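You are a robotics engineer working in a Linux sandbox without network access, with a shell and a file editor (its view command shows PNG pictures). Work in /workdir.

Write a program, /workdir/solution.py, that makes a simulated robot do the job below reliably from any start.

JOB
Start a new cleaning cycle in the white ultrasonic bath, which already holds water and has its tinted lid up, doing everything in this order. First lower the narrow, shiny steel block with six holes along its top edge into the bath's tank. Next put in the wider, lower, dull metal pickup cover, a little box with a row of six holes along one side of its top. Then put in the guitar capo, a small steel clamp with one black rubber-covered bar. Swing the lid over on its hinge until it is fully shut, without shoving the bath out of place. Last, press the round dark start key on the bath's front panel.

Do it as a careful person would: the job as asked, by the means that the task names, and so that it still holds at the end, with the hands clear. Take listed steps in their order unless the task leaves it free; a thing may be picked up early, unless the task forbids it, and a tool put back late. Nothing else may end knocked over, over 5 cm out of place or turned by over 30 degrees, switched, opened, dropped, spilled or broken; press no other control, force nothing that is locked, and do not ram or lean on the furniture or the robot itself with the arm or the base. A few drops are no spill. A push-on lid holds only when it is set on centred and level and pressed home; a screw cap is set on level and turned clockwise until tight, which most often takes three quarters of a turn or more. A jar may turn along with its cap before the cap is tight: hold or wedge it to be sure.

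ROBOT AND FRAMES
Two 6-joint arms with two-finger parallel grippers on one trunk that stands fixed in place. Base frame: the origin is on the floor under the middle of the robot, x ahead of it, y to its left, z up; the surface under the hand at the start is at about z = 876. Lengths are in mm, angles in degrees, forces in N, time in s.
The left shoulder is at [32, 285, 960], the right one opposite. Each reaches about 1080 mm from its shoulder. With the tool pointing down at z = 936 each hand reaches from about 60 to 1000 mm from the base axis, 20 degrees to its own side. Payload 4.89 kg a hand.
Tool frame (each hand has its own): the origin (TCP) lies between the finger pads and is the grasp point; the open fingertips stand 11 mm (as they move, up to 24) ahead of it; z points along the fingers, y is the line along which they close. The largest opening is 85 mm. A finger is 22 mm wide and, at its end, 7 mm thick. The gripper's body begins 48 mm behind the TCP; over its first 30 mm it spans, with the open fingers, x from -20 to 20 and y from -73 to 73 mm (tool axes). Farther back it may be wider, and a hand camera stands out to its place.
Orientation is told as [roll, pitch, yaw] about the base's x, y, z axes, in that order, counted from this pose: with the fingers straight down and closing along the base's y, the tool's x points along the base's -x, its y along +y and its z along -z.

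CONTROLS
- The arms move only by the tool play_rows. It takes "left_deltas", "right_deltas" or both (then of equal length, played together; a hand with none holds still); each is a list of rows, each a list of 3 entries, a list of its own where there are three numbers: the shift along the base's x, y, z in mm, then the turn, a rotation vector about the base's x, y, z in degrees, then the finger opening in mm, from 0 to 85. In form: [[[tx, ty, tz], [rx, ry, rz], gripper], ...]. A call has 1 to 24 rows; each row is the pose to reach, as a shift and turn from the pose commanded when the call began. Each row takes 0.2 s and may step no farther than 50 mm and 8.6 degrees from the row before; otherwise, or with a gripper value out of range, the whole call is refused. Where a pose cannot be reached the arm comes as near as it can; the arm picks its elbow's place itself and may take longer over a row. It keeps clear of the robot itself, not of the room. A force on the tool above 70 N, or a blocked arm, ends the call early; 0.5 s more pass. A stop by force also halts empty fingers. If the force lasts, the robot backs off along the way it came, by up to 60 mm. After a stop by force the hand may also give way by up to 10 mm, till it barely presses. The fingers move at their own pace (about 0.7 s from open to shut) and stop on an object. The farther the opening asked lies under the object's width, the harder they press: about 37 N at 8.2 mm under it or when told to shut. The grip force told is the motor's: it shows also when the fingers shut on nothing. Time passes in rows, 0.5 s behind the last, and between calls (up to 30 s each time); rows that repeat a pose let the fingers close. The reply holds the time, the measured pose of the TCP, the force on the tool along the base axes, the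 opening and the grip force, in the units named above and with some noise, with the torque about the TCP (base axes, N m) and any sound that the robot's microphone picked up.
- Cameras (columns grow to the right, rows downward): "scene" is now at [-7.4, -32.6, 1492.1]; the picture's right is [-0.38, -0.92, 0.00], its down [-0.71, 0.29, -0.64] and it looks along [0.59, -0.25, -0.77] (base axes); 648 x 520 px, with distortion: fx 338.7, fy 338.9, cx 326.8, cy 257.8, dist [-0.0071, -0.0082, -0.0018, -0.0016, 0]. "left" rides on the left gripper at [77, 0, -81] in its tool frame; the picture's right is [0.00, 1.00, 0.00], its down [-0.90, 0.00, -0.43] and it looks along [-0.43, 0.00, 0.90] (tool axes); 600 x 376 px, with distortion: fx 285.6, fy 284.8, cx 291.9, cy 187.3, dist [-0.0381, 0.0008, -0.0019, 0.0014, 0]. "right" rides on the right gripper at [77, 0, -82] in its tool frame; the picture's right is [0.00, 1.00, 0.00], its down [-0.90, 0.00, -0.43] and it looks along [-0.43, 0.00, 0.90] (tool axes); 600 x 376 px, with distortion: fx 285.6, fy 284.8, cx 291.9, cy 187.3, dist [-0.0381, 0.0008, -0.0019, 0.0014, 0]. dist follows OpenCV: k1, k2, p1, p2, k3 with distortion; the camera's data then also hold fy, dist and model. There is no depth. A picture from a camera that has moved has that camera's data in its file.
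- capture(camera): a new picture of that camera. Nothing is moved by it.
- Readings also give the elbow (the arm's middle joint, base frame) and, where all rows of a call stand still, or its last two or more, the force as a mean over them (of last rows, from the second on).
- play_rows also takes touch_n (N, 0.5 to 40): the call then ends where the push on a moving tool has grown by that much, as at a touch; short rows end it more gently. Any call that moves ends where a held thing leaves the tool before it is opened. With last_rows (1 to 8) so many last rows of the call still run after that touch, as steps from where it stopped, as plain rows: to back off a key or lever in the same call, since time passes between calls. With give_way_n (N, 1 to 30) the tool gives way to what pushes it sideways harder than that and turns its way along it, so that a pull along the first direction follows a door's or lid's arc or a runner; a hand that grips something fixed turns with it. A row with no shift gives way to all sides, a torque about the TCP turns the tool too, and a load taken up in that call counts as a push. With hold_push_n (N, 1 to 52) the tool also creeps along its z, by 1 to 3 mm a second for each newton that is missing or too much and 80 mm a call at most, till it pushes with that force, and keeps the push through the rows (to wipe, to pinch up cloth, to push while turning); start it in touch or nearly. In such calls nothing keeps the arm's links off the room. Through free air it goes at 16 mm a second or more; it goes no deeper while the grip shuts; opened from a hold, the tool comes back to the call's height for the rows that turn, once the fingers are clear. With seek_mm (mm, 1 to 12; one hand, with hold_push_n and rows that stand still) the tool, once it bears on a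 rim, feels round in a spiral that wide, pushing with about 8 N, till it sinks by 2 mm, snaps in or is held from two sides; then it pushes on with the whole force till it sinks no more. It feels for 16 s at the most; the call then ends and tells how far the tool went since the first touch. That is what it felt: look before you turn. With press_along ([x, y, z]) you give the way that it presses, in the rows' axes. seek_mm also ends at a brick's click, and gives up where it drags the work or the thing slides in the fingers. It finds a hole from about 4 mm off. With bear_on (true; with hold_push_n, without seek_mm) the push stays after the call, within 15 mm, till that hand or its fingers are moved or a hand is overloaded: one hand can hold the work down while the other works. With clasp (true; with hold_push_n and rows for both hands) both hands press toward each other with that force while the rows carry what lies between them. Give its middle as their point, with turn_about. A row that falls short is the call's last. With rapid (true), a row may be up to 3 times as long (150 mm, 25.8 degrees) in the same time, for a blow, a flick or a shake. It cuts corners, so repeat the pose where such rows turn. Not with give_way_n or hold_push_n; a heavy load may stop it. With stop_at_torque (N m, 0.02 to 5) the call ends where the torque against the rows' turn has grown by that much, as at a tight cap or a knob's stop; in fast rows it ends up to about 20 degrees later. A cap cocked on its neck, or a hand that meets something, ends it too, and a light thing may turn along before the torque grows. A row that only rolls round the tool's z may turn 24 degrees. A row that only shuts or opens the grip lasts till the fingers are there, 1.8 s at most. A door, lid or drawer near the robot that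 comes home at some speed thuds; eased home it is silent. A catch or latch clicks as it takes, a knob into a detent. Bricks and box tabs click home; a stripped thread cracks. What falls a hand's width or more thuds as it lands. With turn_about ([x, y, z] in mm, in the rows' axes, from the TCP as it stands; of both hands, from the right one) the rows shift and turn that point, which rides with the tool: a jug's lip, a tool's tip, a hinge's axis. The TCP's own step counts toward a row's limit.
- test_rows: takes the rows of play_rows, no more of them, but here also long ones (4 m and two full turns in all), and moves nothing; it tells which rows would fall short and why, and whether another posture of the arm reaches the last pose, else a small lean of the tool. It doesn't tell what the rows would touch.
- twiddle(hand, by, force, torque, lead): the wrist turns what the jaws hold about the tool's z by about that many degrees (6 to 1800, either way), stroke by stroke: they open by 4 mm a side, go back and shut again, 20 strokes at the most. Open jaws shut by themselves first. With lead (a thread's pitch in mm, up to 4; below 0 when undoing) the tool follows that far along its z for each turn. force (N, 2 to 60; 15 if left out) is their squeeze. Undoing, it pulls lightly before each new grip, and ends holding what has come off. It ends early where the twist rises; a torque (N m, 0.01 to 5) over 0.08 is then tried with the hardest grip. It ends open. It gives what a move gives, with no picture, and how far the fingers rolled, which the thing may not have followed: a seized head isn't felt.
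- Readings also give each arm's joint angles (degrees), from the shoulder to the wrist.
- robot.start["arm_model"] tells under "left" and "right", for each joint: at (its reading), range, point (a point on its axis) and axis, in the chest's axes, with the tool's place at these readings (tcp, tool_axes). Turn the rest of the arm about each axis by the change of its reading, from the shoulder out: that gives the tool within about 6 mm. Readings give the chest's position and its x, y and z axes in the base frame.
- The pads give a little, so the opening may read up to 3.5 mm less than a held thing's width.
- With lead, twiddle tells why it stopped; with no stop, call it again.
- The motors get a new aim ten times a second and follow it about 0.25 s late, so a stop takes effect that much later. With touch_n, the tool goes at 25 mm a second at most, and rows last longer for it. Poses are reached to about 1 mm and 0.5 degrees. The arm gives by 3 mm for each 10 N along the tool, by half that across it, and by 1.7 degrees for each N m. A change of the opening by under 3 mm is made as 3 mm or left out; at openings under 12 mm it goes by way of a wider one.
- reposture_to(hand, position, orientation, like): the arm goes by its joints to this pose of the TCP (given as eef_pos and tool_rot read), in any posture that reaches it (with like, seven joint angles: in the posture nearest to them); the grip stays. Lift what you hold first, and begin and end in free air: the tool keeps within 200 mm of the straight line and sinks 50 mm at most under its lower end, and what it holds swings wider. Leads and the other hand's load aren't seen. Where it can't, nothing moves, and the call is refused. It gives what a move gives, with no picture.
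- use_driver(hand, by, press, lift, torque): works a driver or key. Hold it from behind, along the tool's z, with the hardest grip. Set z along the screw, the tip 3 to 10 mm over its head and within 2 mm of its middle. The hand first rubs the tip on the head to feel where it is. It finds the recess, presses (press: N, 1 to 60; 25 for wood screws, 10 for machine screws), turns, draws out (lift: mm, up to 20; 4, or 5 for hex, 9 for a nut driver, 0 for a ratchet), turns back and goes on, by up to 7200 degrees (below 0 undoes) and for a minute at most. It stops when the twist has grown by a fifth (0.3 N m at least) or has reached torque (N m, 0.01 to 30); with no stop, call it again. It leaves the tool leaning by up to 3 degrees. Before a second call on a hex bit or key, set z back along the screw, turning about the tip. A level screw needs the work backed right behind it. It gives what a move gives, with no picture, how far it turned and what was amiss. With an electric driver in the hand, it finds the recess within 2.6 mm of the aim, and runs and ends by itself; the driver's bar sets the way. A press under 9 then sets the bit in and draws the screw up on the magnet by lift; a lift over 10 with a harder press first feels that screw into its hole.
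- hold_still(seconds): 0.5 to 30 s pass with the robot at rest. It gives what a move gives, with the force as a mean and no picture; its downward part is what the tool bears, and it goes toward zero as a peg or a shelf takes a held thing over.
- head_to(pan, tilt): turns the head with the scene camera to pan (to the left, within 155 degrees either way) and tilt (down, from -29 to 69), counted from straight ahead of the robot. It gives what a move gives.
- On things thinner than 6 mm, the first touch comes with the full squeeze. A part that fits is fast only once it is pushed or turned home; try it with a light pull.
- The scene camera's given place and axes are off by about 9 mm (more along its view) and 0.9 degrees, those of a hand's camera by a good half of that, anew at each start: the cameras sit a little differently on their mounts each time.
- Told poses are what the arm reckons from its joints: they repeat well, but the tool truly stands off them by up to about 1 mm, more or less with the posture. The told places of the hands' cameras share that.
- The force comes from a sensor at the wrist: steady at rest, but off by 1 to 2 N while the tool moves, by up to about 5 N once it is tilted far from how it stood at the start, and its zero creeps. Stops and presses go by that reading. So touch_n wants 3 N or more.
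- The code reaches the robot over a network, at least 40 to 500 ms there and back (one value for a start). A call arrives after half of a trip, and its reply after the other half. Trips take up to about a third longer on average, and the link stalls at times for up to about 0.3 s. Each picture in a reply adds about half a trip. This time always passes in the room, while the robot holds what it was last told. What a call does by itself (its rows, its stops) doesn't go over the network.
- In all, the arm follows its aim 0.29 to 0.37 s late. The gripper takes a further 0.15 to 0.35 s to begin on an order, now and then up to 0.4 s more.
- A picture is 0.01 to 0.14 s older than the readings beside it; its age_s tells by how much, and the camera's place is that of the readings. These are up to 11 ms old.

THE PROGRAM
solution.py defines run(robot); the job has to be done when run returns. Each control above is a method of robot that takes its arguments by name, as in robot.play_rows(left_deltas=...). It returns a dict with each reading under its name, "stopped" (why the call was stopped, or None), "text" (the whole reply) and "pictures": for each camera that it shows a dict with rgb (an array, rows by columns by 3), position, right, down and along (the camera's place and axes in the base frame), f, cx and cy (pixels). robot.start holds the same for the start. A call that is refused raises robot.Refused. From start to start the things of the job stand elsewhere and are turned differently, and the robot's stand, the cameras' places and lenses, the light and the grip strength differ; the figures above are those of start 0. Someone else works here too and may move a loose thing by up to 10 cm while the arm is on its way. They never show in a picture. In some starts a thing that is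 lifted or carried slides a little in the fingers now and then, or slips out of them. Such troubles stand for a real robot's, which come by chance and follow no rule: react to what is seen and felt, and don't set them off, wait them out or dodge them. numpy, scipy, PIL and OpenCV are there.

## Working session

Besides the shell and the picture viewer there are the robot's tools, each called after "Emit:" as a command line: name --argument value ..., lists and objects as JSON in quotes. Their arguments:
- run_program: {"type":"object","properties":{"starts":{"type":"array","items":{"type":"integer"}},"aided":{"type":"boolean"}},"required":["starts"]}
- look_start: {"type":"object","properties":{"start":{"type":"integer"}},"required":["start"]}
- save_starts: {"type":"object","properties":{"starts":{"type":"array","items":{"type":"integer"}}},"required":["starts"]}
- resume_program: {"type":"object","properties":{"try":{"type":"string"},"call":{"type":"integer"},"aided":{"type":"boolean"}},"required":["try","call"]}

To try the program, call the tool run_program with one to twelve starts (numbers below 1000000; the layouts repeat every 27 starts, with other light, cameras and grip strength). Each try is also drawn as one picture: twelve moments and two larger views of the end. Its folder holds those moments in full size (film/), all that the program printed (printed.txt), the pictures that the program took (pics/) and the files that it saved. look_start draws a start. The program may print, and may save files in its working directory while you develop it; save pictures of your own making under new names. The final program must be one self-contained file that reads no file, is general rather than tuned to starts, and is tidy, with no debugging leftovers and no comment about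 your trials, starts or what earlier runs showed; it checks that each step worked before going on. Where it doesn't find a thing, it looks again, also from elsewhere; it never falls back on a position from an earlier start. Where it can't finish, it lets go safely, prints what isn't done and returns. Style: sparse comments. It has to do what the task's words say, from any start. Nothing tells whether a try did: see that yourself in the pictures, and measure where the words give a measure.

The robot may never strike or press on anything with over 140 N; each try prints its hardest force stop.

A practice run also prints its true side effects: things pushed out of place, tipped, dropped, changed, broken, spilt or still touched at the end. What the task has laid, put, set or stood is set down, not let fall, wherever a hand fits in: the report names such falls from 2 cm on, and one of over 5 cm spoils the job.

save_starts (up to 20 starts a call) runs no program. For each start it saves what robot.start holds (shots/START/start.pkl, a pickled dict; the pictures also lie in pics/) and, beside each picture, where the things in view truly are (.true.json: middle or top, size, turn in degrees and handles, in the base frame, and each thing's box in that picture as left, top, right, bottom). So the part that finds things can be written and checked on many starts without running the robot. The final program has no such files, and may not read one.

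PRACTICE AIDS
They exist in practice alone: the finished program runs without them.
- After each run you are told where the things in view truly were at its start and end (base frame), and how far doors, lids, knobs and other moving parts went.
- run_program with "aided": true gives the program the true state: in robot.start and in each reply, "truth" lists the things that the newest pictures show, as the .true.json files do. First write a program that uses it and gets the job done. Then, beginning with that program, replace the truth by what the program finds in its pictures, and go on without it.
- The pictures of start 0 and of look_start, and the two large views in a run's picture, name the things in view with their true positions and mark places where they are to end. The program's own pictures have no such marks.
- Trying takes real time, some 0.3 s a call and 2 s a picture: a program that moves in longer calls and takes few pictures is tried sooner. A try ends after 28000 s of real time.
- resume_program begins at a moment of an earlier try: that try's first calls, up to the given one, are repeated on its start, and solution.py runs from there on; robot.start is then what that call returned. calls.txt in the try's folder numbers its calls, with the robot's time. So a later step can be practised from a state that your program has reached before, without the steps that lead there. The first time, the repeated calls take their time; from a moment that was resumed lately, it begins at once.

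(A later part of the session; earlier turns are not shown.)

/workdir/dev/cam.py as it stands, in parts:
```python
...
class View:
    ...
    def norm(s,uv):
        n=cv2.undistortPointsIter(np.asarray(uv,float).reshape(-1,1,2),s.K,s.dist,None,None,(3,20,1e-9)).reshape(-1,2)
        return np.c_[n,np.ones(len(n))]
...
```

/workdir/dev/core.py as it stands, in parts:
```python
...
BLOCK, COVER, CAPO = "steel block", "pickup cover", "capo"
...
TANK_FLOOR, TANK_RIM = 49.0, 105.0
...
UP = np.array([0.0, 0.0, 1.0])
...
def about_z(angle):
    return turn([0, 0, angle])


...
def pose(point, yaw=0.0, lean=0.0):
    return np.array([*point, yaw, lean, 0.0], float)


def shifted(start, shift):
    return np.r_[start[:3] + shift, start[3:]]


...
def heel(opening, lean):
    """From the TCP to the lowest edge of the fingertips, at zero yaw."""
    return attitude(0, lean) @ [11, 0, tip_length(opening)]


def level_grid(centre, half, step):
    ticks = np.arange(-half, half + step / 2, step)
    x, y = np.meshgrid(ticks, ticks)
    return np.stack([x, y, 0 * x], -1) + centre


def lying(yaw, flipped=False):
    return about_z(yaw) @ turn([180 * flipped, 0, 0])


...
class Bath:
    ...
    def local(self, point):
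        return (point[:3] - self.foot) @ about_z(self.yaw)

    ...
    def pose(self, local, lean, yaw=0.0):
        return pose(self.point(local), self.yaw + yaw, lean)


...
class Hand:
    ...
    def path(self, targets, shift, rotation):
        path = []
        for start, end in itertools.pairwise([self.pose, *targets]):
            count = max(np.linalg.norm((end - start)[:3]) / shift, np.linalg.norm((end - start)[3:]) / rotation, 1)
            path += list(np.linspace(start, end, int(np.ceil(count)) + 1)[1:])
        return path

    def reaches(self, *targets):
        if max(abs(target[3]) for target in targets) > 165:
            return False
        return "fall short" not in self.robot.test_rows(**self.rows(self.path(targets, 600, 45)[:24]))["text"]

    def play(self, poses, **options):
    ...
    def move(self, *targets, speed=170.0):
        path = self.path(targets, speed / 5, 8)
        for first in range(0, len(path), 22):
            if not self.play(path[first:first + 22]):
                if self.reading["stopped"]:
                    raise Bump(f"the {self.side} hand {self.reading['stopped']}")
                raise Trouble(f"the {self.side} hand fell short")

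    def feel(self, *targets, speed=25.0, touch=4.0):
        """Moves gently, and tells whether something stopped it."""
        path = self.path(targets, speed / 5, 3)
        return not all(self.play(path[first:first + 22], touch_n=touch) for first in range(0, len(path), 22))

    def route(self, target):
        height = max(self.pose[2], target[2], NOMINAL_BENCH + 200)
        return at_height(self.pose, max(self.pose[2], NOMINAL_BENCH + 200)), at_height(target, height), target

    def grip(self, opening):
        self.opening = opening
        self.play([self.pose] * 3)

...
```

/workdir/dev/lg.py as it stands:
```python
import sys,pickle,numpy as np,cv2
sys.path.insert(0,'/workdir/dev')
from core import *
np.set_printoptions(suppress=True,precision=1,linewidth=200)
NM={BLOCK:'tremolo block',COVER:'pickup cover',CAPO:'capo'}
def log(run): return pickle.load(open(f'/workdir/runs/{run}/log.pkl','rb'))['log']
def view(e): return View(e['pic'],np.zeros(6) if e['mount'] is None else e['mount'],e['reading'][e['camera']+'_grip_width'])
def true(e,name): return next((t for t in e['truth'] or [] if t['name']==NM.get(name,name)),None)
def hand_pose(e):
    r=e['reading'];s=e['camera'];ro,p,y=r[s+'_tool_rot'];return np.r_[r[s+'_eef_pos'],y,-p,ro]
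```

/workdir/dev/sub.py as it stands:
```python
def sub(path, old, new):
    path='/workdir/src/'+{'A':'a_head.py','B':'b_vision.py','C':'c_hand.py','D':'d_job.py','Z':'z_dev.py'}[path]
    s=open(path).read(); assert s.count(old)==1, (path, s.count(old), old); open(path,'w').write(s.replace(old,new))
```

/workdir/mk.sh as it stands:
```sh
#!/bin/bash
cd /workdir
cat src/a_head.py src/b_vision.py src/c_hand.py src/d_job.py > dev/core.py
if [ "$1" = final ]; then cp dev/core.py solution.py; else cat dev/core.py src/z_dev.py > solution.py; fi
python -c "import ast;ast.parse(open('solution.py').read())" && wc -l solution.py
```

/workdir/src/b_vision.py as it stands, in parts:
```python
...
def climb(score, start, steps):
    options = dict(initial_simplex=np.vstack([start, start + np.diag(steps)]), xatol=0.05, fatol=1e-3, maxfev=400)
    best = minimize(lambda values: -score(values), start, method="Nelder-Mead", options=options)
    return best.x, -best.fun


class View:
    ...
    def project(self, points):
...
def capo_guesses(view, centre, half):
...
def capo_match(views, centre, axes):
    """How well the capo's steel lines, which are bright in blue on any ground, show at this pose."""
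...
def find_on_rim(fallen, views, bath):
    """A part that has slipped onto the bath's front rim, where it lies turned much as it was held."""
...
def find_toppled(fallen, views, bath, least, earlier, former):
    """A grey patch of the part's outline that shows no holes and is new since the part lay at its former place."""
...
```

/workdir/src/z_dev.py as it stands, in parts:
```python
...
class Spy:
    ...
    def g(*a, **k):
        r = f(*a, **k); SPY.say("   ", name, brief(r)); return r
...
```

Emit:
run_program --starts '[546,547,548,549,550,551]' --aided true

```text
start 546: the program ran to its end; ended at 606 s after 371 calls; force stops 0; side effects: none; picture: runs/035_start546/film.png
truly, at the start (base frame, mm): tremolo block middle [439.0, -76.0, 894.0], turned -125.0 degrees; ultrasonic bath middle [960.0, 90.0, 929.0], turned -90.0 degrees; pickup cover middle [428.0, 289.0, 885.0], turned 21.0 degrees; capo middle [674.0, -843.0, 885.0], turned -90.0 degrees; bath lid middle [1012.0, 90.0, 1052.0], turned to 75.0 degrees (shut 0.0, open 100.0); start key middle [892.0, 40.0, 902.0], slid to -0.0 (shut 0.0, open 2.0); press lever middle [784.0, 368.0, 1142.0], turned to -0.0 degrees (shut 0.0, open 110.0); press ram middle [720.0, 400.0, 1012.0], slid to 0.0 (shut 0.0, open 24.0); oiling tin middle [590.0, 200.0, 882.0], turned -90.0 degrees; fourth tuning key middle [577.0, 70.0, 886.0], turned to -0.0 degrees (shut 0.0, open 360.0); fret middle [730.0, 250.0, 900.0], slid to 0.0 (shut 0.0, open 2.0); fifth tuning key middle [577.0, 34.0, 886.0], turned to -0.0 degrees (shut 0.0, open 360.0); fretting test block middle [730.0, 250.0, 888.0], turned -90.0 degrees; third tuning key middle [683.0, 70.0, 886.0], turned to 0.0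 degrees (shut 0.0, open 360.0); sixth tuning key middle [577.0, -2.0, 886.0], turned to -0.0 degrees (shut 0.0, open 360.0); second tuning key middle [683.0, 34.0, 886.0], turned to 0.0 degrees (shut 0.0, open 360.0)
truly, at the end (base frame, mm): tremolo block middle [963.0, 139.0, 943.0], turned -180.0 degrees; ultrasonic bath middle [960.0, 90.0, 929.0], turned -90.0 degrees; bath lid middle [958.0, 90.0, 986.0], turned to -0.0 degrees (shut 0.0, open 100.0); start key middle [892.0, 40.0, 902.0], slid to -0.0 (shut 0.0, open 2.0); felt rubbing block middle [570.0, -610.0, 891.0], turned -10.0 degrees
truly, parts that move: bath lid turns from 0 (shut) to 100 (open) degrees: 75 at the start, -0 to 75 on the way, -0 at the end; start key slides from 0 (shut) to 2 (open) mm: -0 at the start, -0 to 1.5 on the way, -0 at the end; press lever turns from 0 (shut) to 110 (open) degrees: -0 at the start, -0 to -0 on the way, -0 at the end; press ram slides from 0 (shut) to 24 (open) mm: 0 at the start, 0 to 0 on the way, 0 at the end; fourth tuning key turns from 0 (shut) to 360 (open) degrees: -0 at the start, -0 to -0 on the way, -0 at the end; fret slides from 0 (shut) to 2 (open) mm: 0 at the start, 0 to 0 on the way, 0 at the end; fifth tuning key turns from 0 (shut) to 360 (open) degrees: -0 at the start, -0 to -0 on the way, -0 at the end; third tuning key turns from 0 (shut) to 360 (open) degrees: 0 at the start, 0 to 0 on the way, 0 at the end
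Trouble: the steel block slipped out of the fingers.
Trouble: the steel block slipped out of the fingers.
Trouble: the left hand fell short.
Trouble: the left hand fell short.
Trouble: the capo slipped out of the fingers.
Done.

start 547: the program ran to its end; ended at 249 s after 139 calls; force stops 0; side effects: trem block was dropped, not set down; tremolo block was let fall 12 cm into its place; picture: runs/035_start547/film.png
truly, at the start (base frame, mm): tremolo block middle [361.0, 82.0, 894.0], turned 86.0 degrees; ultrasonic bath middle [954.0, 353.0, 929.0], turned -84.0 degrees; pickup cover middle [278.0, 336.0, 885.0], turned -125.0 degrees; capo middle [419.0, -472.0, 885.0], turned -172.0 degrees; bath lid middle [1006.0, 358.0, 1052.0], turned to 74.8 degrees (shut 0.0, open 100.0); start key middle [892.0, 296.0, 902.0], slid to -0.0 (shut 0.0, open 2.0); guitar neck middle [580.0, 93.0, 891.0], turned 90.0 degrees
truly, at the end (base frame, mm): tremolo block middle [866.0, 340.0, 894.0], turned 109.0 degrees; ultrasonic bath middle [954.0, 353.0, 929.0], turned -84.0 degrees; pickup cover middle [278.0, 336.0, 885.0], turned -125.0 degrees; capo middle [419.0, -472.0, 885.0], turned -172.0 degrees; bath lid middle [1006.0, 358.0, 1052.0], turned to 74.8 degrees (shut 0.0, open 100.0); start key middle [892.0, 296.0, 902.0], slid to -0.0 (shut 0.0, open 2.0); second tuning key middle [633.0, 334.0, 886.0], turned to 0.0 degrees (shut 0.0, open 360.0); first tuning key middle [633.0, 298.0, 886.0], turned to 0.0 degrees (shut 0.0, open 360.0); third tuning key middle [633.0, 370.0, 886.0], turned to 0.0 degrees (shut 0.0, open 360.0); control plate middle [660.0, 250.0, 877.0], turned -86.0 degrees; hide glue cup middle [830.0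, 220.0, 913.0], turned -90.0 degrees; fifth tuning key middle [527.0, 334.0, 886.0], turned to -0.0 degrees (shut 0.0, open 360.0); sixth tuning key middle [527.0, 298.0, 886.0], turned to -0.0 degrees (shut 0.0, open 360.0); fourth tuning key middle [527.0, 370.0, 886.0], turned to -0.0 degrees (shut 0.0, open 360.0); jack soldering jig middle [700.0, 130.0, 891.0], turned -80.0 degrees; press lever middle [734.0, 668.0, 1142.0], turned to -0.0 degrees (shut 0.0, open 110.0)
truly, parts that move: bath lid turns from 0 (shut) to 100 (open) degrees: 74.8 at the start, 74.8 to 74.8 on the way, 74.8 at the end; start key slides from 0 (shut) to 2 (open) mm: -0 at the start, -0 to -0 on the way, -0 at the end; capo jaw turns from 10 (shut) to -8 (open) degrees: -0 at the start, -0 to -0 on the way, -0 at the end; sixth tuning key turns from 0 (shut) to 360 (open) degrees: -0 at the start, -0 to -0 on the way, -0 at the end; fifth tuning key turns from 0 (shut) to 360 (open) degrees: -0 at the start, -0 to -0 on the way, -0 at the end; first tuning key turns from 0 (shut) to 360 (open) degrees: 0 at the start, 0 to 0 on the way, 0 at the end; fourth tuning key turns from 0 (shut) to 360 (open) degrees: -0 at the start, -0 to -0 on the way, -0 at the end; second tuning key turns from 0 (shut) to 360 (open) degrees: 0 at the start, 0 to 0 on the way, 0 at the end
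Trouble: the steel block slipped out of the fingers.
no way steel block

start 548: the program crashed; ended at 317 s after 181 calls; force stops 0; side effects: none; picture: runs/035_start548/film.png
truly, at the start (base frame, mm): tremolo block middle [447.0, 230.0, 894.0], turned 5.0 degrees; ultrasonic bath middle [969.0, 373.0, 929.0], turned -85.0 degrees; pickup cover middle [451.0, 161.0, 885.0], turned 1.0 degrees; capo middle [453.0, -485.0, 885.0], turned 21.0 degrees; bath lid middle [1021.0, 377.0, 1052.0], turned to 74.8 degrees (shut 0.0, open 100.0); start key middle [905.0, 318.0, 902.0], slid to -0.0 (shut 0.0, open 2.0); sixth tuning key middle [527.0, 298.0, 886.0], turned to -0.0 degrees (shut 0.0, open 360.0); fifth tuning key middle [527.0, 334.0, 886.0], turned to -0.0 degrees (shut 0.0, open 360.0); fourth tuning key middle [527.0, 370.0, 886.0], turned to -0.0 degrees (shut 0.0, open 360.0); first tuning key middle [633.0, 298.0, 886.0], turned to 0.0 degrees (shut 0.0, open 360.0); second tuning key middle [633.0, 334.0, 886.0], turned to 0.0 degrees (shut 0.0, open 360.0); third tuning key middle [633.0, 370.0, 886.0], turned to 0.0 degrees (shut 0.0, open 360.0); oiling tin middle [540.0, 500.0, 882.0], turned -90.0 degrees; control plate middle [660.0, 250.0, 877.0], turned -86.0 degrees; guitar neck middle [580.0, 93.0, 891.0], turned 90.0 degrees
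truly, at the end (base frame, mm): tremolo block middle [391.0, -1.0, 883.0], turned 45.0 degrees; ultrasonic bath middle [969.0, 373.0, 929.0], turned -85.0 degrees; pickup cover middle [451.0, 161.0, 885.0], turned 1.0 degrees; capo middle [453.0, -485.0, 885.0], turned 21.0 degrees; bath lid middle [1021.0, 377.0, 1052.0], turned to 74.8 degrees (shut 0.0, open 100.0); start key middle [905.0, 318.0, 902.0], slid to -0.0 (shut 0.0, open 2.0); lid middle [928.0, -926.0, 1039.0], turned -90.0 degrees; precision screwdriver middle [717.0, -812.0, 883.0], turned -72.0 degrees; neck plate middle [689.0, -869.0, 881.0], turned -87.0 degrees; long screw middle [686.0, -833.0, 884.0], turned -172.0 degrees; fret file middle [750.0, -836.0, 884.0], turned -77.0 degrees; screw cap middle [947.0, -847.0, 1035.0], turned -87.0 degrees; short screw middle [713.0, -913.0, 883.0], turned -170.0 degrees; long screw middle [674.0, -825.0, 884.0], turned -179.0 degrees; short screw middle [717.0, -920.0, 883.0], turned -138.0 degrees; short screw middle [699.0, -921.0, 883.0], turned 80.0 degrees
truly, parts that move: bath lid turns from 0 (shut) to 100 (open) degrees: 74.8 at the start, 74.8 to 74.8 on the way, 74.8 at the end; start key slides from 0 (shut) to 2 (open) mm: -0 at the start, -0 to -0 on the way, -0 at the end; sixth tuning key turns from 0 (shut) to 360 (open) degrees: -0 at the start, -0 to -0 on the way, -0 at the end; fifth tuning key turns from 0 (shut) to 360 (open) degrees: -0 at the start, -0 to -0 on the way, -0 at the end; fourth tuning key turns from 0 (shut) to 360 (open) degrees: -0 at the start, -0 to -0 on the way, -0 at the end; first tuning key turns from 0 (shut) to 360 (open) degrees: 0 at the start, 0 to 0 on the way, 0 at the end; second tuning key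 turns from 0 (shut) to 360 (open) degrees: 0 at the start, 0 to 0 on the way, 0 at the end; third tuning key turns from 0 (shut) to 360 (open) degrees: 0 at the start, 0 to 0 on the way, 0 at the end
Trouble: the steel block slipped out of the fingers.
Traceback (most recent call last):
  File "solution.py", line 1332, in search
    try: return real_search(self, name)
                ~~~~~~~~~~~^^^^^^^^^^^^
  File "solution.py", line 924, in search
    raise Trouble(f"the {name} is not to be seen")
<run_path>.Trouble: the steel block is not to be seen

During handling of the above exception, another exception occurred:

Traceback (most recent call last):
  File "solution.py", line 1352, in run
    try: real_run(SPY)
         ~~~~~~~~^^^^^
  File "solution.py", line 1232, in run
    while steps and job.attempt(*steps[0][1:]):
                    ~~~~~~~~~~~^^^^^^^^^^^^^^^
  File "solution.py", line 1209, in attempt
    step()
    ~~~~^^
  File "solution.py", line 1123, in load
    self.fetch(name, lean)
    ~~~~~~~~~~^^^^^^^^^^^^
  File "solution.py", line 1339, in fetch
    try: return real_fetch(self, name, lean)
                ~~~~~~~~~~^^^^^^^^^^^^^^^^^^
  File "solution.py", line 1050, in fetch
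    part, clutter = self.inspect(name, hand)
                    ~~~~~~~~~~~~^^^^^^^^^^^^
  File "solution.py", line 932, in inspect
    self.search(name)
    ~~~~~~~~~~~^^^^^^
  File "solution.py", line 1334, in search
    SPY.lost = getattr(SPY, "lost", 0) + 1
               ~~~~~~~~~~~~~~~~~~~~~~~~^~~
TypeError: unsupported operand type(s) for +: 'function' and 'int'

start 549: the program crashed; ended at 424 s after 260 calls; force stops 0; side effects: none; picture: runs/035_start549/film.png
truly, at the start (base frame, mm): tremolo block middle [335.0, 191.0, 894.0], turned -166.0 degrees; ultrasonic bath middle [910.0, 140.0, 929.0], turned -90.0 degrees; pickup cover middle [447.0, -60.0, 885.0], turned -92.0 degrees; capo middle [462.0, -706.0, 885.0], turned 58.0 degrees; bath lid middle [962.0, 140.0, 1052.0], turned to 75.0 degrees (shut 0.0, open 100.0); start key middle [842.0, 90.0, 902.0], slid to -0.0 (shut 0.0, open 2.0); guitar neck middle [580.0, -157.0, 891.0], turned 90.0 degrees; solder spool middle [703.0, -228.0, 890.0], turned -130.0 degrees; jack soldering jig middle [700.0, -120.0, 891.0], turned -80.0 degrees; soldering iron middle [805.0, -320.0, 918.0], turned 0.0 degrees; sixth tuning key middle [527.0, 48.0, 886.0], turned to -0.0 degrees (shut 0.0, open 360.0); control plate middle [660.0, 0.0, 877.0], turned -86.0 degrees; first tuning key middle [633.0, 48.0, 886.0], turned to 0.0 degrees (shut 0.0, open 360.0); iron stand middle [790.0, -320.0, 900.0], turned -90.0 degrees; stirring stick middle [795.0, -131.0, 880.0], turned -98.0 degrees; fifth tuning key middle [527.0, 84.0, 886.0], turned to -0.0 degrees (shut 0.0, open 360.0)
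truly, at the end (base frame, mm): tremolo block middle [916.0, 190.0, 943.0], turned 0.0 degrees; ultrasonic bath middle [910.0, 140.0, 929.0], turned -90.0 degrees; pickup cover middle [388.0, 3.0, 885.0], turned -134.0 degrees; bath lid middle [962.0, 140.0, 1052.0], turned to 75.0 degrees (shut 0.0, open 100.0); start key middle [842.0, 90.0, 902.0], slid to -0.0 (shut 0.0, open 2.0); red tape roll middle [797.0, -835.0, 947.0], turned to -0.0 degrees (shut 0.0, open 360.0); bench brush middle [722.0, -920.0, 929.0], turned -84.0 degrees; green tape roll middle [795.0, -811.0, 947.0], turned to -0.0 degrees (shut 0.0, open 360.0); worn abrasive pad middle [834.0, -915.0, 958.0]; yellow tape roll middle [793.0, -787.0, 947.0], turned to -0.0 degrees (shut 0.0, open 360.0); abrasive pad middle [835.0, -913.0, 952.0], turned -85.0 degrees; abrasive pad middle [834.0, -913.0, 946.0], turned -86.0 degrees; tape dispenser middle [767.0, -813.0, 932.0], turned -85.0 degrees; abrasive pad middle [834.0, -912.0, 941.0], turned -86.0 degrees; vape pen middle [661.0, -770.0, 931.0], turned -85.0 degrees; abrasive pad middle [834.0, -912.0, 935.0], turned -83.0 degrees
truly, parts that move: bath lid turns from 0 (shut) to 100 (open) degrees: 75 at the start, 75 to 75 on the way, 75 at the end; start key slides from 0 (shut) to 2 (open) mm: -0 at the start, -0 to -0 on the way, -0 at the end; sixth tuning key turns from 0 (shut) to 360 (open) degrees: -0 at the start, -0 to -0 on the way, -0 at the end; first tuning key turns from 0 (shut) to 360 (open) degrees: 0 at the start, 0 to 0 on the way, 0 at the end; fifth tuning key turns from 0 (shut) to 360 (open) degrees: -0 at the start, -0 to -0 on the way, -0 at the end; capo jaw turns from 10 (shut) to -8 (open) degrees: -0 at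 the start, -0 to -0 on the way, -0 at the end; fourth tuning key turns from 0 (shut) to 360 (open) degrees: -0 at the start, -0 to -0 on the way, -0 at the end; second tuning key turns from 0 (shut) to 360 (open) degrees: 0 at the start, 0 to 0 on the way, 0 at the end
Trouble: the steel block slipped out of the fingers.
Trouble: the pickup cover slipped out of the fingers.
Traceback (most recent call last):
  File "solution.py", line 1332, in search
    try: return real_search(self, name)
                ~~~~~~~~~~~^^^^^^^^^^^^
  File "solution.py", line 924, in search
    raise Trouble(f"the {name} is not to be seen")
<run_path>.Trouble: the pickup cover is not to be seen

During handling of the above exception, another exception occurred:

Traceback (most recent call last):
  File "solution.py", line 1352, in run
    try: real_run(SPY)
         ~~~~~~~~^^^^^
  File "solution.py", line 1232, in run
    while steps and job.attempt(*steps[0][1:]):
                    ~~~~~~~~~~~^^^^^^^^^^^^^^^
  File "solution.py", line 1209, in attempt
    step()
    ~~~~^^
  File "solution.py", line 1123, in load
    self.fetch(name, lean)
    ~~~~~~~~~~^^^^^^^^^^^^
  File "solution.py", line 1339, in fetch
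    try: return real_fetch(self, name, lean)
                ~~~~~~~~~~^^^^^^^^^^^^^^^^^^
  File "solution.py", line 1050, in fetch
    part, clutter = self.inspect(name, hand)
                    ~~~~~~~~~~~~^^^^^^^^^^^^
  File "solution.py", line 932, in inspect
    self.search(name)
    ~~~~~~~~~~~^^^^^^
  File "solution.py", line 1334, in search
    SPY.lost = getattr(SPY, "lost", 0) + 1
               ~~~~~~~~~~~~~~~~~~~~~~~~^~~
TypeError: unsupported operand type(s) for +: 'function' and 'int'

start 550: the program ran to its end; ended at 856 s after 496 calls; force stops 0; side effects: none; picture: runs/035_start550/film.png
truly, at the start (base frame, mm): tremolo block middle [355.0, 12.0, 894.0], turned -123.0 degrees; ultrasonic bath middle [910.0, 90.0, 929.0], turned -90.0 degrees; pickup cover middle [419.0, 223.0, 885.0], turned -66.0 degrees; capo middle [624.0, -843.0, 885.0], turned -90.0 degrees; bath lid middle [962.0, 90.0, 1052.0], turned to 75.0 degrees (shut 0.0, open 100.0); start key middle [842.0, 40.0, 902.0], slid to -0.0 (shut 0.0, open 2.0); guitar neck middle [580.0, -207.0, 891.0], turned 90.0 degrees; fourth tuning key middle [527.0, 70.0, 886.0], turned to -0.0 degrees (shut 0.0, open 360.0); fifth tuning key middle [527.0, 34.0, 886.0], turned to -0.0 degrees (shut 0.0, open 360.0); oiling tin middle [540.0, 200.0, 882.0], turned -90.0 degrees; sixth tuning key middle [527.0, -2.0, 886.0], turned to -0.0 degrees (shut 0.0, open 360.0)
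truly, at the end (base frame, mm): tremolo block middle [915.0, 140.0, 943.0], turned -180.0 degrees; ultrasonic bath middle [910.0, 90.0, 929.0], turned -90.0 degrees; capo middle [717.0, -54.0, 881.0], turned -54.0 degrees; bath lid middle [962.0, 90.0, 1052.0], turned to 74.6 degrees (shut 0.0, open 100.0); start key middle [842.0, 40.0, 902.0], slid to -0.0 (shut 0.0, open 2.0); felt rubbing block middle [520.0, -610.0, 891.0], turned -10.0 degrees; press ram middle [670.0, 400.0, 1012.0], slid to 0.0 (shut 0.0, open 24.0); press lever middle [734.0, 368.0, 1142.0], turned to -0.0 degrees (shut 0.0, open 110.0)
truly, parts that move: bath lid turns from 0 (shut) to 100 (open) degrees: 75 at the start, 74.6 to 75 on the way, 74.6 at the end; start key slides from 0 (shut) to 2 (open) mm: -0 at the start, -0 to -0 on the way, -0 at the end; fourth tuning key turns from 0 (shut) to 360 (open) degrees: -0 at the start, -0 to -0 on the way, -0 at the end; fifth tuning key turns from 0 (shut) to 360 (open) degrees: -0 at the start, -0 to -0 on the way, -0 at the end; sixth tuning key turns from 0 (shut) to 360 (open) degrees: -0 at the start, -0 to -0 on the way, -0 at the end; third tuning key turns from 0 (shut) to 360 (open) degrees: 0 at the start, 0 to 0 on the way, 0 at the end; second tuning key turns from 0 (shut) to 360 (open) degrees: 0 at the start, 0 to 0 on the way, 0 at the end; first tuning key turns from 0 (shut) to 360 (open) degrees: 0 at the start, 0 to 0 on the way, 0 at the end
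Trouble: the steel block slipped out of the fingers.
Trouble: the pickup cover slipped out of the fingers.
Trouble: the capo slipped out of the fingers.
Trouble: the grip on the capo missed.
Trouble: the grip on the capo missed.
Trouble: the grip on the capo missed.
Trouble: 86.0 is not a number from 0 to 85.
Trouble: the grip on the capo missed.
Trouble: the grip on the capo missed.
Trouble: 86.0 is not a number from 0 to 85.
Trouble: the grip on the capo missed.
Trouble: the left hand fell short.
Not done: putting in the capo, shutting the lid, pressing the start key.

start 551: the program ran to its end; ended at 251 s after 181 calls; force stops 0; side effects: trem block was dropped, not set down; tremolo block was let fall 9 cm into its place; picture: runs/035_start551/film.png
truly, at the start (base frame, mm): tremolo block middle [427.0, -255.0, 894.0], turned -78.0 degrees; ultrasonic bath middle [960.0, 40.0, 929.0], turned -90.0 degrees; pickup cover middle [345.0, 144.0, 885.0], turned -6.0 degrees; capo middle [517.0, -772.0, 885.0], turned 103.0 degrees; bath lid middle [1012.0, 40.0, 1052.0], turned to 75.0 degrees (shut 0.0, open 100.0); start key middle [892.0, -10.0, 902.0], slid to -0.0 (shut 0.0, open 2.0); guitar neck middle [630.0, -257.0, 891.0], turned 90.0 degrees; sixth tuning key middle [577.0, -52.0, 886.0], turned to -0.0 degrees (shut 0.0, open 360.0); fifth tuning key middle [577.0, -16.0, 886.0], turned to -0.0 degrees (shut 0.0, open 360.0); jack soldering jig middle [750.0, -220.0, 891.0], turned -80.0 degrees; solder spool middle [753.0, -328.0, 890.0], turned -130.0 degrees; control plate middle [710.0, -100.0, 877.0], turned -86.0 degrees; first tuning key middle [683.0, -52.0, 886.0], turned to 0.0 degrees (shut 0.0, open 360.0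)
truly, at the end (base frame, mm): tremolo block middle [850.0, -90.0, 883.0], turned 63.0 degrees; ultrasonic bath middle [960.0, 40.0, 929.0], turned -90.0 degrees; pickup cover middle [345.0, 144.0, 885.0], turned -6.0 degrees; capo middle [517.0, -772.0, 885.0], turned 103.0 degrees; bath lid middle [1012.0, 40.0, 1052.0], turned to 74.9 degrees (shut 0.0, open 100.0); start key middle [892.0, -10.0, 902.0], slid to -0.0 (shut 0.0, open 2.0); hide glue cup middle [884.0, -133.0, 913.0], turned -91.0 degrees; first tuning key middle [683.0, -52.0, 886.0], turned to 0.0 degrees (shut 0.0, open 360.0); control plate middle [710.0, -100.0, 877.0], turned -86.0 degrees; second tuning key middle [683.0, -16.0, 886.0], turned to 0.0 degrees (shut 0.0, open 360.0); third tuning key middle [683.0, 20.0, 886.0], turned to 0.0 degrees (shut 0.0, open 360.0); jack soldering jig middle [750.0, -220.0, 891.0], turned -80.0 degrees; stirring stick middle [845.0, -231.0, 880.0], turned -98.0 degrees; sixth tuning key middle [577.0, -52.0, 886.0], turned to -0.0 degrees (shut 0.0, open 360.0); fifth tuning key middle [577.0, -16.0, 886.0], turned to -0.0 degrees (shut 0.0, open 360.0); fourth tuning key middle [577.0, 20.0, 886.0], turned to -0.0 degrees (shut 0.0, open 360.0)
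truly, parts that move: bath lid turns from 0 (shut) to 100 (open) degrees: 75 at the start, 74.9 to 75 on the way, 74.9 at the end; start key slides from 0 (shut) to 2 (open) mm: -0 at the start, -0 to -0 on the way, -0 at the end; sixth tuning key turns from 0 (shut) to 360 (open) degrees: -0 at the start, -0 to -0 on the way, -0 at the end; fifth tuning key turns from 0 (shut) to 360 (open) degrees: -0 at the start, -0 to -0 on the way, -0 at the end; first tuning key turns from 0 (shut) to 360 (open) degrees: 0 at the start, 0 to 0 on the way, 0 at the end; fourth tuning key turns from 0 (shut) to 360 (open) degrees: -0 at the start, -0 to -0 on the way, -0 at the end; third tuning key turns from 0 (shut) to 360 (open) degrees: 0 at the start, 0 to 0 on the way, 0 at the end; second tuning key turns from 0 (shut) to 360 (open) degrees: 0 at the start, 0 to 0 on the way, 0 at the end
Trouble: the steel block slipped out of the fingers.
no way steel block
```

```bash
cd /workdir && python dev/slips.py '035*'
```

```text
== 035_start546
FORCED NEAR DROP steel block -92 31 -60
  noplan true (-151,136,18) y129 t0
  plan  true (-151,136,18) y129 t0
  plan  true (-569,-91,18) y135 t0
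FORCED NEAR DROP pickup cover -99 -20 60
!!! TROUBLE the left hand fell short
  ODD #159 recover left hand out of reach, approached as far as the arm can: row 2 (row 2: joint 3 at its end 
!!! TROUBLE the left hand fell short
  plan  true (-532,197,9) y21 t0
FORCED NEAR DROP capo -114 -1 0
  plan  true (-134,-9,5) y-168 t0
  end trem(3,49,67)t0 pick(0,-47,58)t0 capo(4,9,54)t0 Done.
== 035_start547
FORCED NEAR DROP steel block -92 2 85
  noplan true (-89,-4,18) y109 t0
  drag_clear False true (-89,-4,18) y109 t0
  noplan true (-89,-4,18) y109 t0
  drag_clear False true (-89,-4,18) y109 t0
  noplan true (-89,-4,18) y109 t0
  drag_clear False true (-89,-4,18) y109 t0
  noplan true (-89,-4,18) y109 t0
  drag_clear False true (-89,-4,18) y109 t0
!!! TROUBLE no way to take the steel block
  end trem(-89,-4,18)t0 pick(-674,54,9)t0 capo(-618,-765,9)t0 no way steel block
== 035_start548
FORCED NEAR DROP steel block -107 -47 60
  find_toppled (-165,-110,-1) 36 true (-165,-108,7) t90
  noplan true (-165,-108,7) y35 t90
  plan  true (-165,-108,7) y35 t90
!!! TROUBLE the steel block is not to be seen
  end trem(-608,-322,7)t90 pick(-535,-166,9)t0 capo(-589,-810,9)t0 TypeError: unsupported operand type(s) f
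== 035_start549
FORCED NEAR DROP steel block -102 -7 85
  noplan true (-100,-19,18) y-82 t0
  plan  true (-100,-19,18) y-82 t0
  plan  true (-580,-80,18) y-45 t0
FORCED NEAR DROP pickup cover -93 13 -60
  find_toppled (-147,-146,0) 38 true (-149,-143,9) t180
  noplan true (-149,-143,9) y-118 t180
  plan  true (-149,-143,9) y-118 t180
!!! TROUBLE the pickup cover is not to be seen
  end trem(6,50,67)t0 pick(-522,-137,9)t180 capo(-448,-846,9)t0 TypeError: unsupported operand type(s) f
== 035_start550
FORCED NEAR DROP steel block -117 -65 0
  plan  true (-116,-66,18) y-174 t0
FORCED NEAR DROP pickup cover -125 -33 0
  plan  true (-121,-35,9) y-26 t0
FORCED NEAR DROP capo -89 -43 85
  noplan true (-120,-56,5) y-53 t0
  drag_clear True true (-173,-75,5) y-54 t0
  find_toppled (-163,-88,0) 10 true (-173,-75,5) t0
  plan  true (-173,-75,5) y-54 t0
!!! TROUBLE the grip on the capo missed
  find_toppled (-163,-88,0) 10 true (-173,-75,5) t0
  plan  true (-173,-75,5) y-54 t0
!!! TROUBLE the grip on the capo missed
  find_toppled (-163,-88,0) 10 true (-173,-75,5) t0
  noplan true (-173,-75,5) y-54 t0
  plan  true (-173,-75,5) y-54 t0
!!! TROUBLE the grip on the capo missed
  find_toppled (-163,-86,0) 10 true (-173,-75,5) t0
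  noplan true (-173,-75,5) y-54 t0
  plan  true (-173,-75,5) y-54 t0
  find_toppled (-163,-88,0) 10 true (-173,-75,5) t0
  noplan true (-173,-75,5) y-54 t0
  plan  true (-173,-75,5) y-54 t0
!!! TROUBLE the grip on the capo missed
  find_toppled (-163,-88,0) 10 true (-173,-75,5) t0
  noplan true (-173,-75,5) y-54 t0
  plan  true (-173,-75,5) y-54 t0
!!! TROUBLE the grip on the capo missed
  find_toppled (-163,-86,0) 10 true (-173,-75,5) t0
  noplan true (-173,-75,5) y-54 t0
  plan  true (-173,-75,5) y-54 t0
  find_toppled (-163,-88,0) 10 true (-173,-75,5) t0
  noplan true (-173,-75,5) y-54 t0
  plan  true (-173,-75,5) y-54 t0
!!! TROUBLE the grip on the capo missed
  find_toppled (-163,-88,0) 10 true (-173,-75,5) t0
  noplan true (-173,-75,5) y-54 t0
!!! TROUBLE the left hand fell short
  end trem(5,50,67)t0 pick(1,-48,58)t0 capo(-193,-144,5)t0 Not done: putting in the capo, shutting 
== 035_start551
FORCED NEAR DROP steel block -110 23 0
  find_toppled (-107,-132,-1) 36 true (-110,-130,7) t90
  noplan true (-110,-130,7) y63 t90
  drag_clear False true (-110,-130,7) y63 t90
  find_toppled (-107,-132,-1) 36 true (-110,-130,7) t90
  noplan true (-110,-130,7) y63 t90
  drag_clear False true (-110,-130,7) y63 t90
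  find_toppled (-105,-130,-1) 36 true (-110,-130,7) t90
  noplan true (-110,-130,7) y63 t90
  drag_clear False true (-110,-130,7) y63 t90
  find_toppled (-107,-132,-1) 36 true (-110,-130,7) t90
  noplan true (-110,-130,7) y63 t90
  drag_clear False true (-110,-130,7) y63 t90
  find_toppled (-107,-130,-1) 36 true (-110,-130,7) t90
  noplan true (-110,-130,7) y63 t90
  drag_clear False true (-110,-130,7) y63 t90
  find_toppled (-107,-134,-1) 36 true (-110,-130,7) t90
  noplan true (-110,-130,7) y63 t90
  drag_clear False true (-110,-130,7) y63 t90
!!! TROUBLE no way to take the steel block
  end trem(-110,-130,7)t90 pick(-615,104,9)t0 capo(-443,-812,9)t0 no way steel block
```

```bash
cd /workdir/dev && python - <<'E'
from lg import *
ims=[]
for run,name,k in (('035_start547',BLOCK,0),('035_start551',BLOCK,0),('035_start550',CAPO,0),('035_start550',CAPO,1)):
    L=log(run); idx=[i for i,e in enumerate(L[:-2]) if all(x['tag'].startswith('inspect') and x['camera']=='left' for x in L[i:i+3]) and not L[i-1]['tag'].startswith('inspect')]
    bath=Bath(**L[-1]['bath'])
    idx=[i for i in idx if true(L[i],name) and true(L[i],name)['centre'][0]>700 and np.linalg.norm(hand_pose(L[i])[:2]-true(L[i],name)['centre'][:2])<130]
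    i=idx[k]; e=L[i+1]; c=np.array(true(e,name)['centre'],float); u,v=view(e).project(c).astype(int)
    im=cv2.getRectSubPix(e['pic']['rgb'],(300,188),(float(u),float(v)+30)); ims.append(cv2.resize(im,None,fx=2,fy=2,interpolation=cv2.INTER_CUBIC)); print(run,i,bath.local(hand_pose(e)))
    if name==CAPO:
        views=[view(x) for x in L[i:i+3]]; t=true(e,name)
        for fl in (False,True):
          for dy in (0,180):
            vv,m=climb(lambda v: capo_match(views,v[:3],lying(v[3],fl)),np.r_[c+2*UP,t['yaw']+dy],[1.5,1.5,3,3]); print('   ',fl,dy,round(m,2),vv[:3]-c)
        print([(bath.local(g[0]).round(),g[1:]) for g in capo_guesses(views[0],np.r_[c[:2],e['z']+7],200)])
cv2.imwrite('/tmp/a.jpg',np.vstack([np.hstack(ims[:2]),np.hstack(ims[2:])])[...,::-1],[1,88])
E
cd ..; for s in 547 551; do awk '/plan None/{n++} n>=1 && p==0 {buf=buf"\n"$0} /drag_clear False/{if(!p){print buf; p=1}}' runs/035_start$s/trace.txt | tail -16 | sed 's/    room//' | cut -c1-150 | tr '\n' ' '; echo; done; grep -A1 -B3 "drag_clear<" runs/035_start550/trace.txt | grep "^#" | cut -c1-150
```

```text
035_start547 19 [-133.2    2.8  271.5]
 (1.99 1.99)  (2.19 2.87)     plan None  (1.47 3.94)  (2.15 9.37)  (2.22 14.9)  (3.34 20.38)  (2.32 2.82)  (1.63 1.63)  (1.27 3.23)  (2.45 2.76)  (1.81 2.42)  (1.84 3.12)  (2.61 6.27)  (2.88 11.92)     drag_clear False 
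 (3.27 3.27)  (3.46 3.84)     plan None  (3.16 3.16)  (3.02 3.02)  (3.12 3.12)  (3.28 3.28)  (3.01 3.01)  (2.72 4.04)  (2.94 8.72)  (4.19 16.25)  (3.08 3.08)  (2.69 2.69)  (3.03 3.03)  (2.93 2.93)     drag_clear False 
#237 407.7 drag_clear<fetch l [726.1, 61.0, 1148.6] [-0.1, -12.4, 0.4] F [-0.5, -0.7, -0.4] w 0.0 12.0 
#238 410.6 drag_clear<fetch l [794.8, 36.1, 953.3] [0.0, -23.7, -0.1] F [-0.9, -1.6, 0.0] w 0.0 12.8 
#239 414.7 drag_clear<fetch l [794.9, 36.2, 910.1] [-0.2, -24.1, 0.0] F [-1.3, -1.5, 1.3] w 0.0 12.8 stopped in row 17 (left hand): the force on the t
#240 418.2 drag_clear<fetch l [735.0, 15.5, 906.3] [-0.4, -24.6, 0.1] F [0.1, -0.1, 8.7] w 0.0 12.4 
#241 420.1 drag_clear<fetch l [734.4, 16.4, 951.4] [-0.2, -24.1, 0.0] F [-0.4, -1.4, -0.5] w 0.0 12.5 
#486 832.8 drag_clear<fetch l [678.8, 26.9, 1147.5] [0.1, -11.7, -0.1] F [-0.7, 0.0, 0.4] w 0.0 16.3 
#487 835.7 drag_clear<fetch l [751.9, 2.3, 965.9] [-0.2, -15.9, 0.0] F [-0.4, 0.0, 0.8] w 0.0 17.2 
#488 840.7 drag_clear<fetch l [751.0, 1.6, 911.9] [-0.2, -16.1, -0.1] F [-1.3, -0.4, 1.8] w 0.0 17.5 stopped in row 21 (left hand): the force on the t
#489 844.6 drag_clear<fetch l [731.6, -67.6, 911.8] [-0.1, -16.3, 0.0] F [-1.2, 2.9, 9.3] w 0.0 12.0 
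#490 846.5 drag_clear<fetch l [730.8, -68.1, 956.8] [-0.2, -16.1, -0.1] F [-1.0, -0.2, 0.4] w 0.0 16.8 Traceback (most recent call last):
  File "<stdin>", line 7, in <module>
IndexError: list index out of range
```

View /tmp/a.jpg

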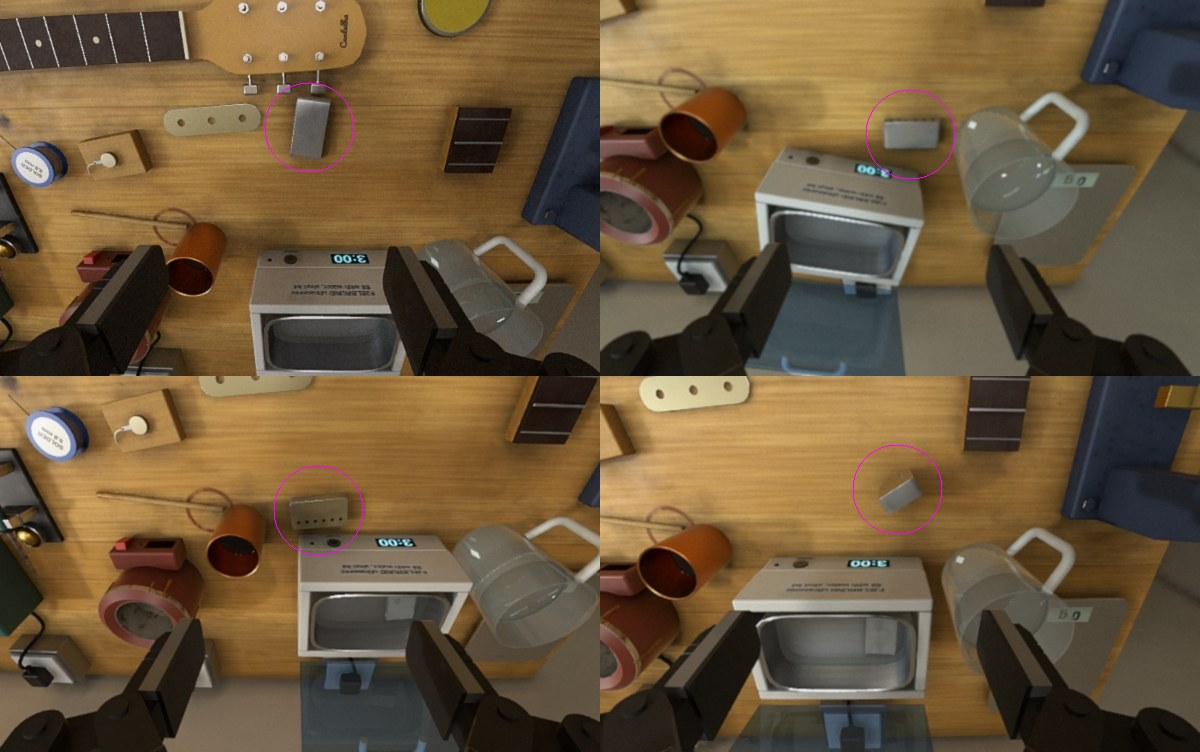

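```bash
cd /workdir/dev && python - <<'E'
from lg import *
ims=[]
for run,name,k in (('035_start547',BLOCK,0),('035_start551',BLOCK,0),('035_start550',CAPO,0),('035_start550',CAPO,1)):
    L=log(run); idx=[i for i,e in enumerate(L[:-2]) if all(x['tag'].startswith('inspect') and x['camera']=='left' for x in L[i:i+3]) and (i==0 or not L[i-1]['tag'].startswith('inspect') or i%1==0)]
    bath=Bath(**L[-1]['bath'])
    idx=[i for i in idx if true(L[i+1],name) and true(L[i+1],name)['centre'][0]>700]
    if k: idx=[i for i in idx if true(L[i+1],name)['centre'][0]<760]
    i=idx[0] if name==CAPO else idx[-1]; e=L[i+1]; c=np.array(true(e,name)['centre'],float); u,v=view(e).project(c).astype(int)
    im=cv2.getRectSubPix(e['pic']['rgb'],(300,188),(float(u),float(v)+30)); ims.append(cv2.resize(im,None,fx=2,fy=2,interpolation=cv2.INTER_CUBIC)); print(run,i,bath.local(hand_pose(e)))
    if name==CAPO:
        views=[view(x) for x in L[i:i+3]]; t=true(e,name)
        for fl in (False,True):
          for dy in (0,180):
            vv,m=climb(lambda v: capo_match(views,v[:3],lying(v[3],fl)),np.r_[c+2*UP,t['yaw']+dy],[1.5,1.5,3,3]); print('   ',fl,dy,round(m,2),vv[:3]-c)
        print([(bath.local(g[0]).round(),g[1:]) for g in capo_guesses(views[0],np.r_[c[:2],e['z']+7],200)])
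cv2.imwrite('/tmp/b.jpg',np.vstack([np.hstack(ims[:2]),np.hstack(ims[2:])])[...,::-1],[1,88])
E
```

```text
035_start547 36 [-134.3    2.6  271.8]
035_start551 49 [-212.9 -133.   292.3]
035_start550 60 [-139.8  -53.5  271.6]
    False 0 0.31 [-9.2  1.9  4.7]
    False 180 0.26 [5.4 1.7 4.1]
    True 0 0.29 [6.6 3.5 2.3]
    True 180 0.13 [-4.1 -1.4  5.5]
[(array([-116.,  -54.,    7.]), (300, False)), (array([-117.,  -55.,    7.]), (294, False)), (array([-116.,  -53.,    7.]), (306, False)), (array([-160.,  -50.,    7.]), (120, False)), (array([-127., -205.,    7.]), (84, False))]
035_start550 62 [-184.7  -99.1  254. ]
    False 0 0.39 [ 3.1  2.3 -4.3]
    False 180 0.14 [ 2.6  3.8 -3. ]
    True 0 0.11 [ 5.  -5.5  6.2]
    True 180 0.21 [ 4.7 -0.7  3.6]
[(array([-117.,  -54.,    7.]), (300, False)), (array([-117.,  -55.,    7.]), (294, False)), (array([-117.,  -53.,    7.]), (306, False)), (array([-159.,  -51.,    7.]), (120, False)), (array([-132., -245.,    7.]), (258, True))]
```

View /tmp/b.jpg

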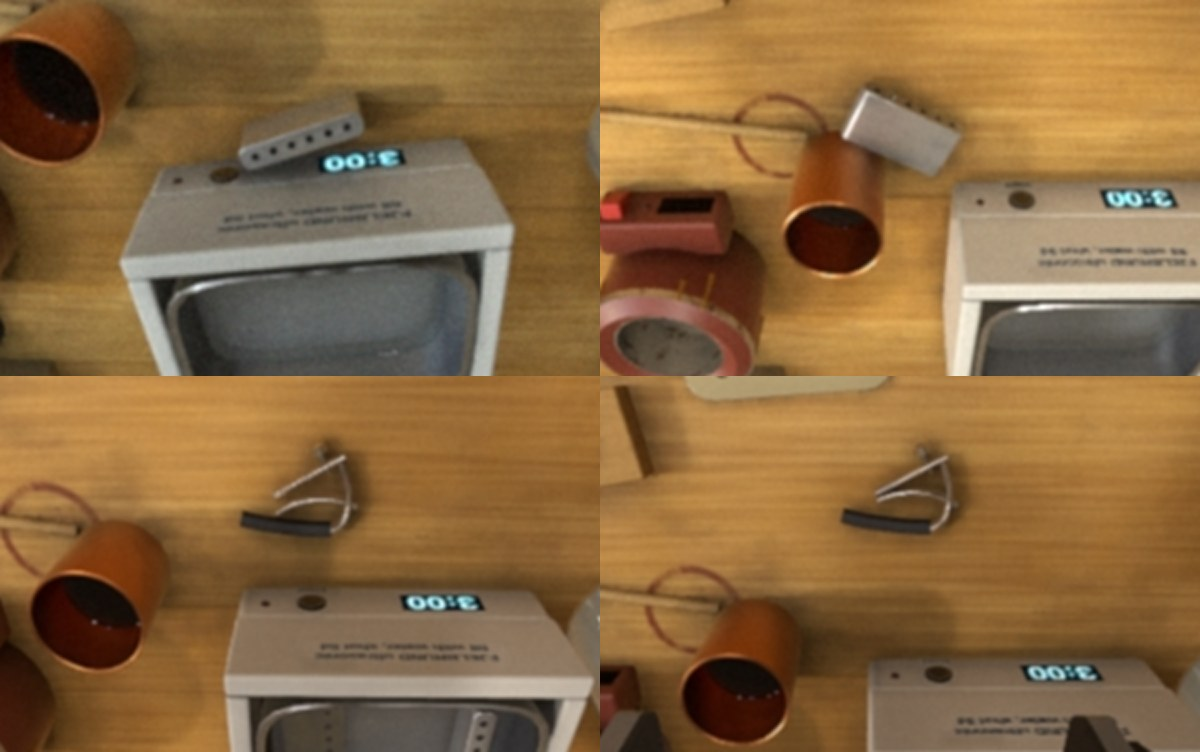

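```bash
cd /workdir/dev && python - <<'E'
from sub import sub
sub('B','''def find_toppled(fallen, views, bath, least, earlier, former):''','''def find_toppled(name, views, last, bath, least, earlier, former):''')
sub('B','''    name, options = fallen.name, []
    near = np.array([min(fallen.foot[0], bath.foot[0] - 220), fallen.foot[1], bath.foot[2]])
''','''    near, options = np.array([min(last[0], bath.foot[0] - 220), last[1], bath.foot[2]]), []
''')
sub('D','''        fallen = None if part else self.dropped.get(name)
        if fallen and len(views) > 1 and (np.abs(self.bath.local(self.seen[name])[:2] + [56, 0]) < [50, 70]).all():
            part = find_on_rim(fallen, views, self.bath)
        if fallen and not part and name in self.toppled:
            earlier, former = self.before_grasp[name]
            part = find_toppled(fallen, views, self.bath, self.toppled[name], self.lane_views + earlier, former)
''','''        if not part and name in self.dropped:
            last, (earlier, former) = self.seen[name], self.before_grasp[name]
            if len(views) > 1 and (np.abs(self.bath.local(last)[:2] - [FRONT_RIM, 0]) < [50, 70]).all():
                part = find_on_rim(self.dropped[name], views, self.bath)
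            if not part and name in self.toppled:
                part = find_toppled(name, views, last, self.bath, self.toppled[name], self.lane_views + earlier, former)
''')
sub('B','''np.array([-56, bath.local''','''np.array([FRONT_RIM, bath.local''')
sub('A','''TANK_FLOOR, TANK_RIM = 49.0, 105.0
''','''TANK_FLOOR, TANK_RIM, FRONT_RIM = 49.0, 105.0, -56.0
''')
sub('C','''rotation.tolist(), float(self.opening)]''','''rotation.tolist(), float(min(self.opening, 85))]''')
sub('C','''        self.grip(min(width + gap, 85.0))''','''        self.grip(width + gap)''')
sub('D','''        shifts = level_grid(np.zeros(3), 70, 10).reshape(-1, 3)
        ways = part.foot + 8 * UP + np.linspace(0 * shifts, shifts, 8)
        room = np.minimum(clutter.tree.query(ways, k=[10])[0][..., 0], 100)
        free = (room.min(0) > room[0] - 4) & (ways[-1, :, 0] > 280)
        shift = shifts[np.argmax(free * (room[-1] - 0.15 * np.linalg.norm(shifts, axis=1)))]
        for yaw, lean in itertools.product((0, -30, 30), (16, 24, 32, 40)) if free.any() and shift.any() else ():
            start = pose(part.foot + part.size[2] * UP - about_z(yaw) @ heel(0, lean), yaw, lean)
            above, end = shifted(start, 40 * UP), shifted(start, shift)
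            if clutter.room(start, 0)[0] > 8 and hand.reaches(*hand.route(start), end):
                hand.grip(0)
                hand.move(*hand.route(above))
                if hand.feel(shifted(start, -part.size[2] * UP), speed=15):
                    hand.play(hand.path([shifted(hand.pose, shift)], 5, 8), hold_push_n=9, press_along=[0, 0, -1])
                    self.dropped[part.name] = part
                    self.seen[part.name] = part.foot + shift
''','''        shift = clutter.way_out(part.foot)
        if not shift.any():
            return False
        for point, yaw, lean in itertools.product(drag_points(part), (0, -30, 30, -60, 60), (16, 24, 32, 40)):
            start = pose(point - about_z(yaw) @ heel(0, lean), yaw, lean)
            room, headroom = clutter.room(start, 0)
            if room > 4.5 and headroom > 8 and hand.reaches(*hand.route(start), shifted(start, shift)):
                hand.grip(0)
                hand.move(*hand.route(shifted(start, 40 * UP)))
                if hand.feel(shifted(start, -part.size[2] * UP), speed=15):
                    hand.play(hand.path([shifted(hand.pose, shift)], 5, 8), hold_push_n=9, press_along=[0, 0, -1])
                    self.dropped[part.name], self.seen[part.name] = part, part.foot + shift
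''')
sub('C','''def grasp_pose(''','''def drag_points(part):
    """Where a fingertip may bear on a part's top; on the capo only its bar, since the jaw would swing."""
    points = [(25, -7.3)] if part.name == CAPO and not part.toppled else [(0, 0), (-25, 0), (25, 0)]
    return [part.foot + lying(part.yaw, part.flipped) @ [*point, 0] + part.size[2] * UP for point in points]


def grasp_pose(''')
sub('C','''    def tallest(self, near, radius):''','''    def way_out(self, foot):
        """A short slide to the freest place nearby that comes no nearer to anything on its way."""
        shifts = level_grid(np.zeros(3), 70, 10).reshape(-1, 3)
        shifts = shifts[foot[0] + shifts[:, 0] >= min(foot[0], 280)]
        ways = foot + 8 * UP + np.linspace(0 * shifts, shifts, 8)
        room = np.minimum(self.tree.query(ways, k=[10])[0][..., 0], 100)
        gain = room[-1] - 0.15 * np.linalg.norm(shifts, axis=1)
        return shifts[np.argmax(np.where(room.min(0) > room[0] - 4, gain, -np.inf))]

    def tallest(self, near, radius):''')
sub('Z','''        SPY.lost = getattr(SPY, "lost", 0) + 1''','''        SPY.lost = vars(SPY).get("lost", 0) + 1''')
sub('Z','''self.rng.choice([0, 0, 60, -60, 85])''','''self.rng.choice([0, 0, 0, 60, -60])''')
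sub('Z','''held.lean if yaw == 0 else 5, yaw)''','''held.lean if yaw == 0 else 14, yaw)''')
E
cd .. && ./mk.sh && awk 'length>120{print FILENAME": "FNR}' src/[a-d]*.py; rm -rf runs/02[0-7]_*/pics runs/02[0-7]_*/film; df -h /workdir | tail -1
```

```text
1365 solution.py
/dev/vda        252G  9.3G   72G  12% /
```

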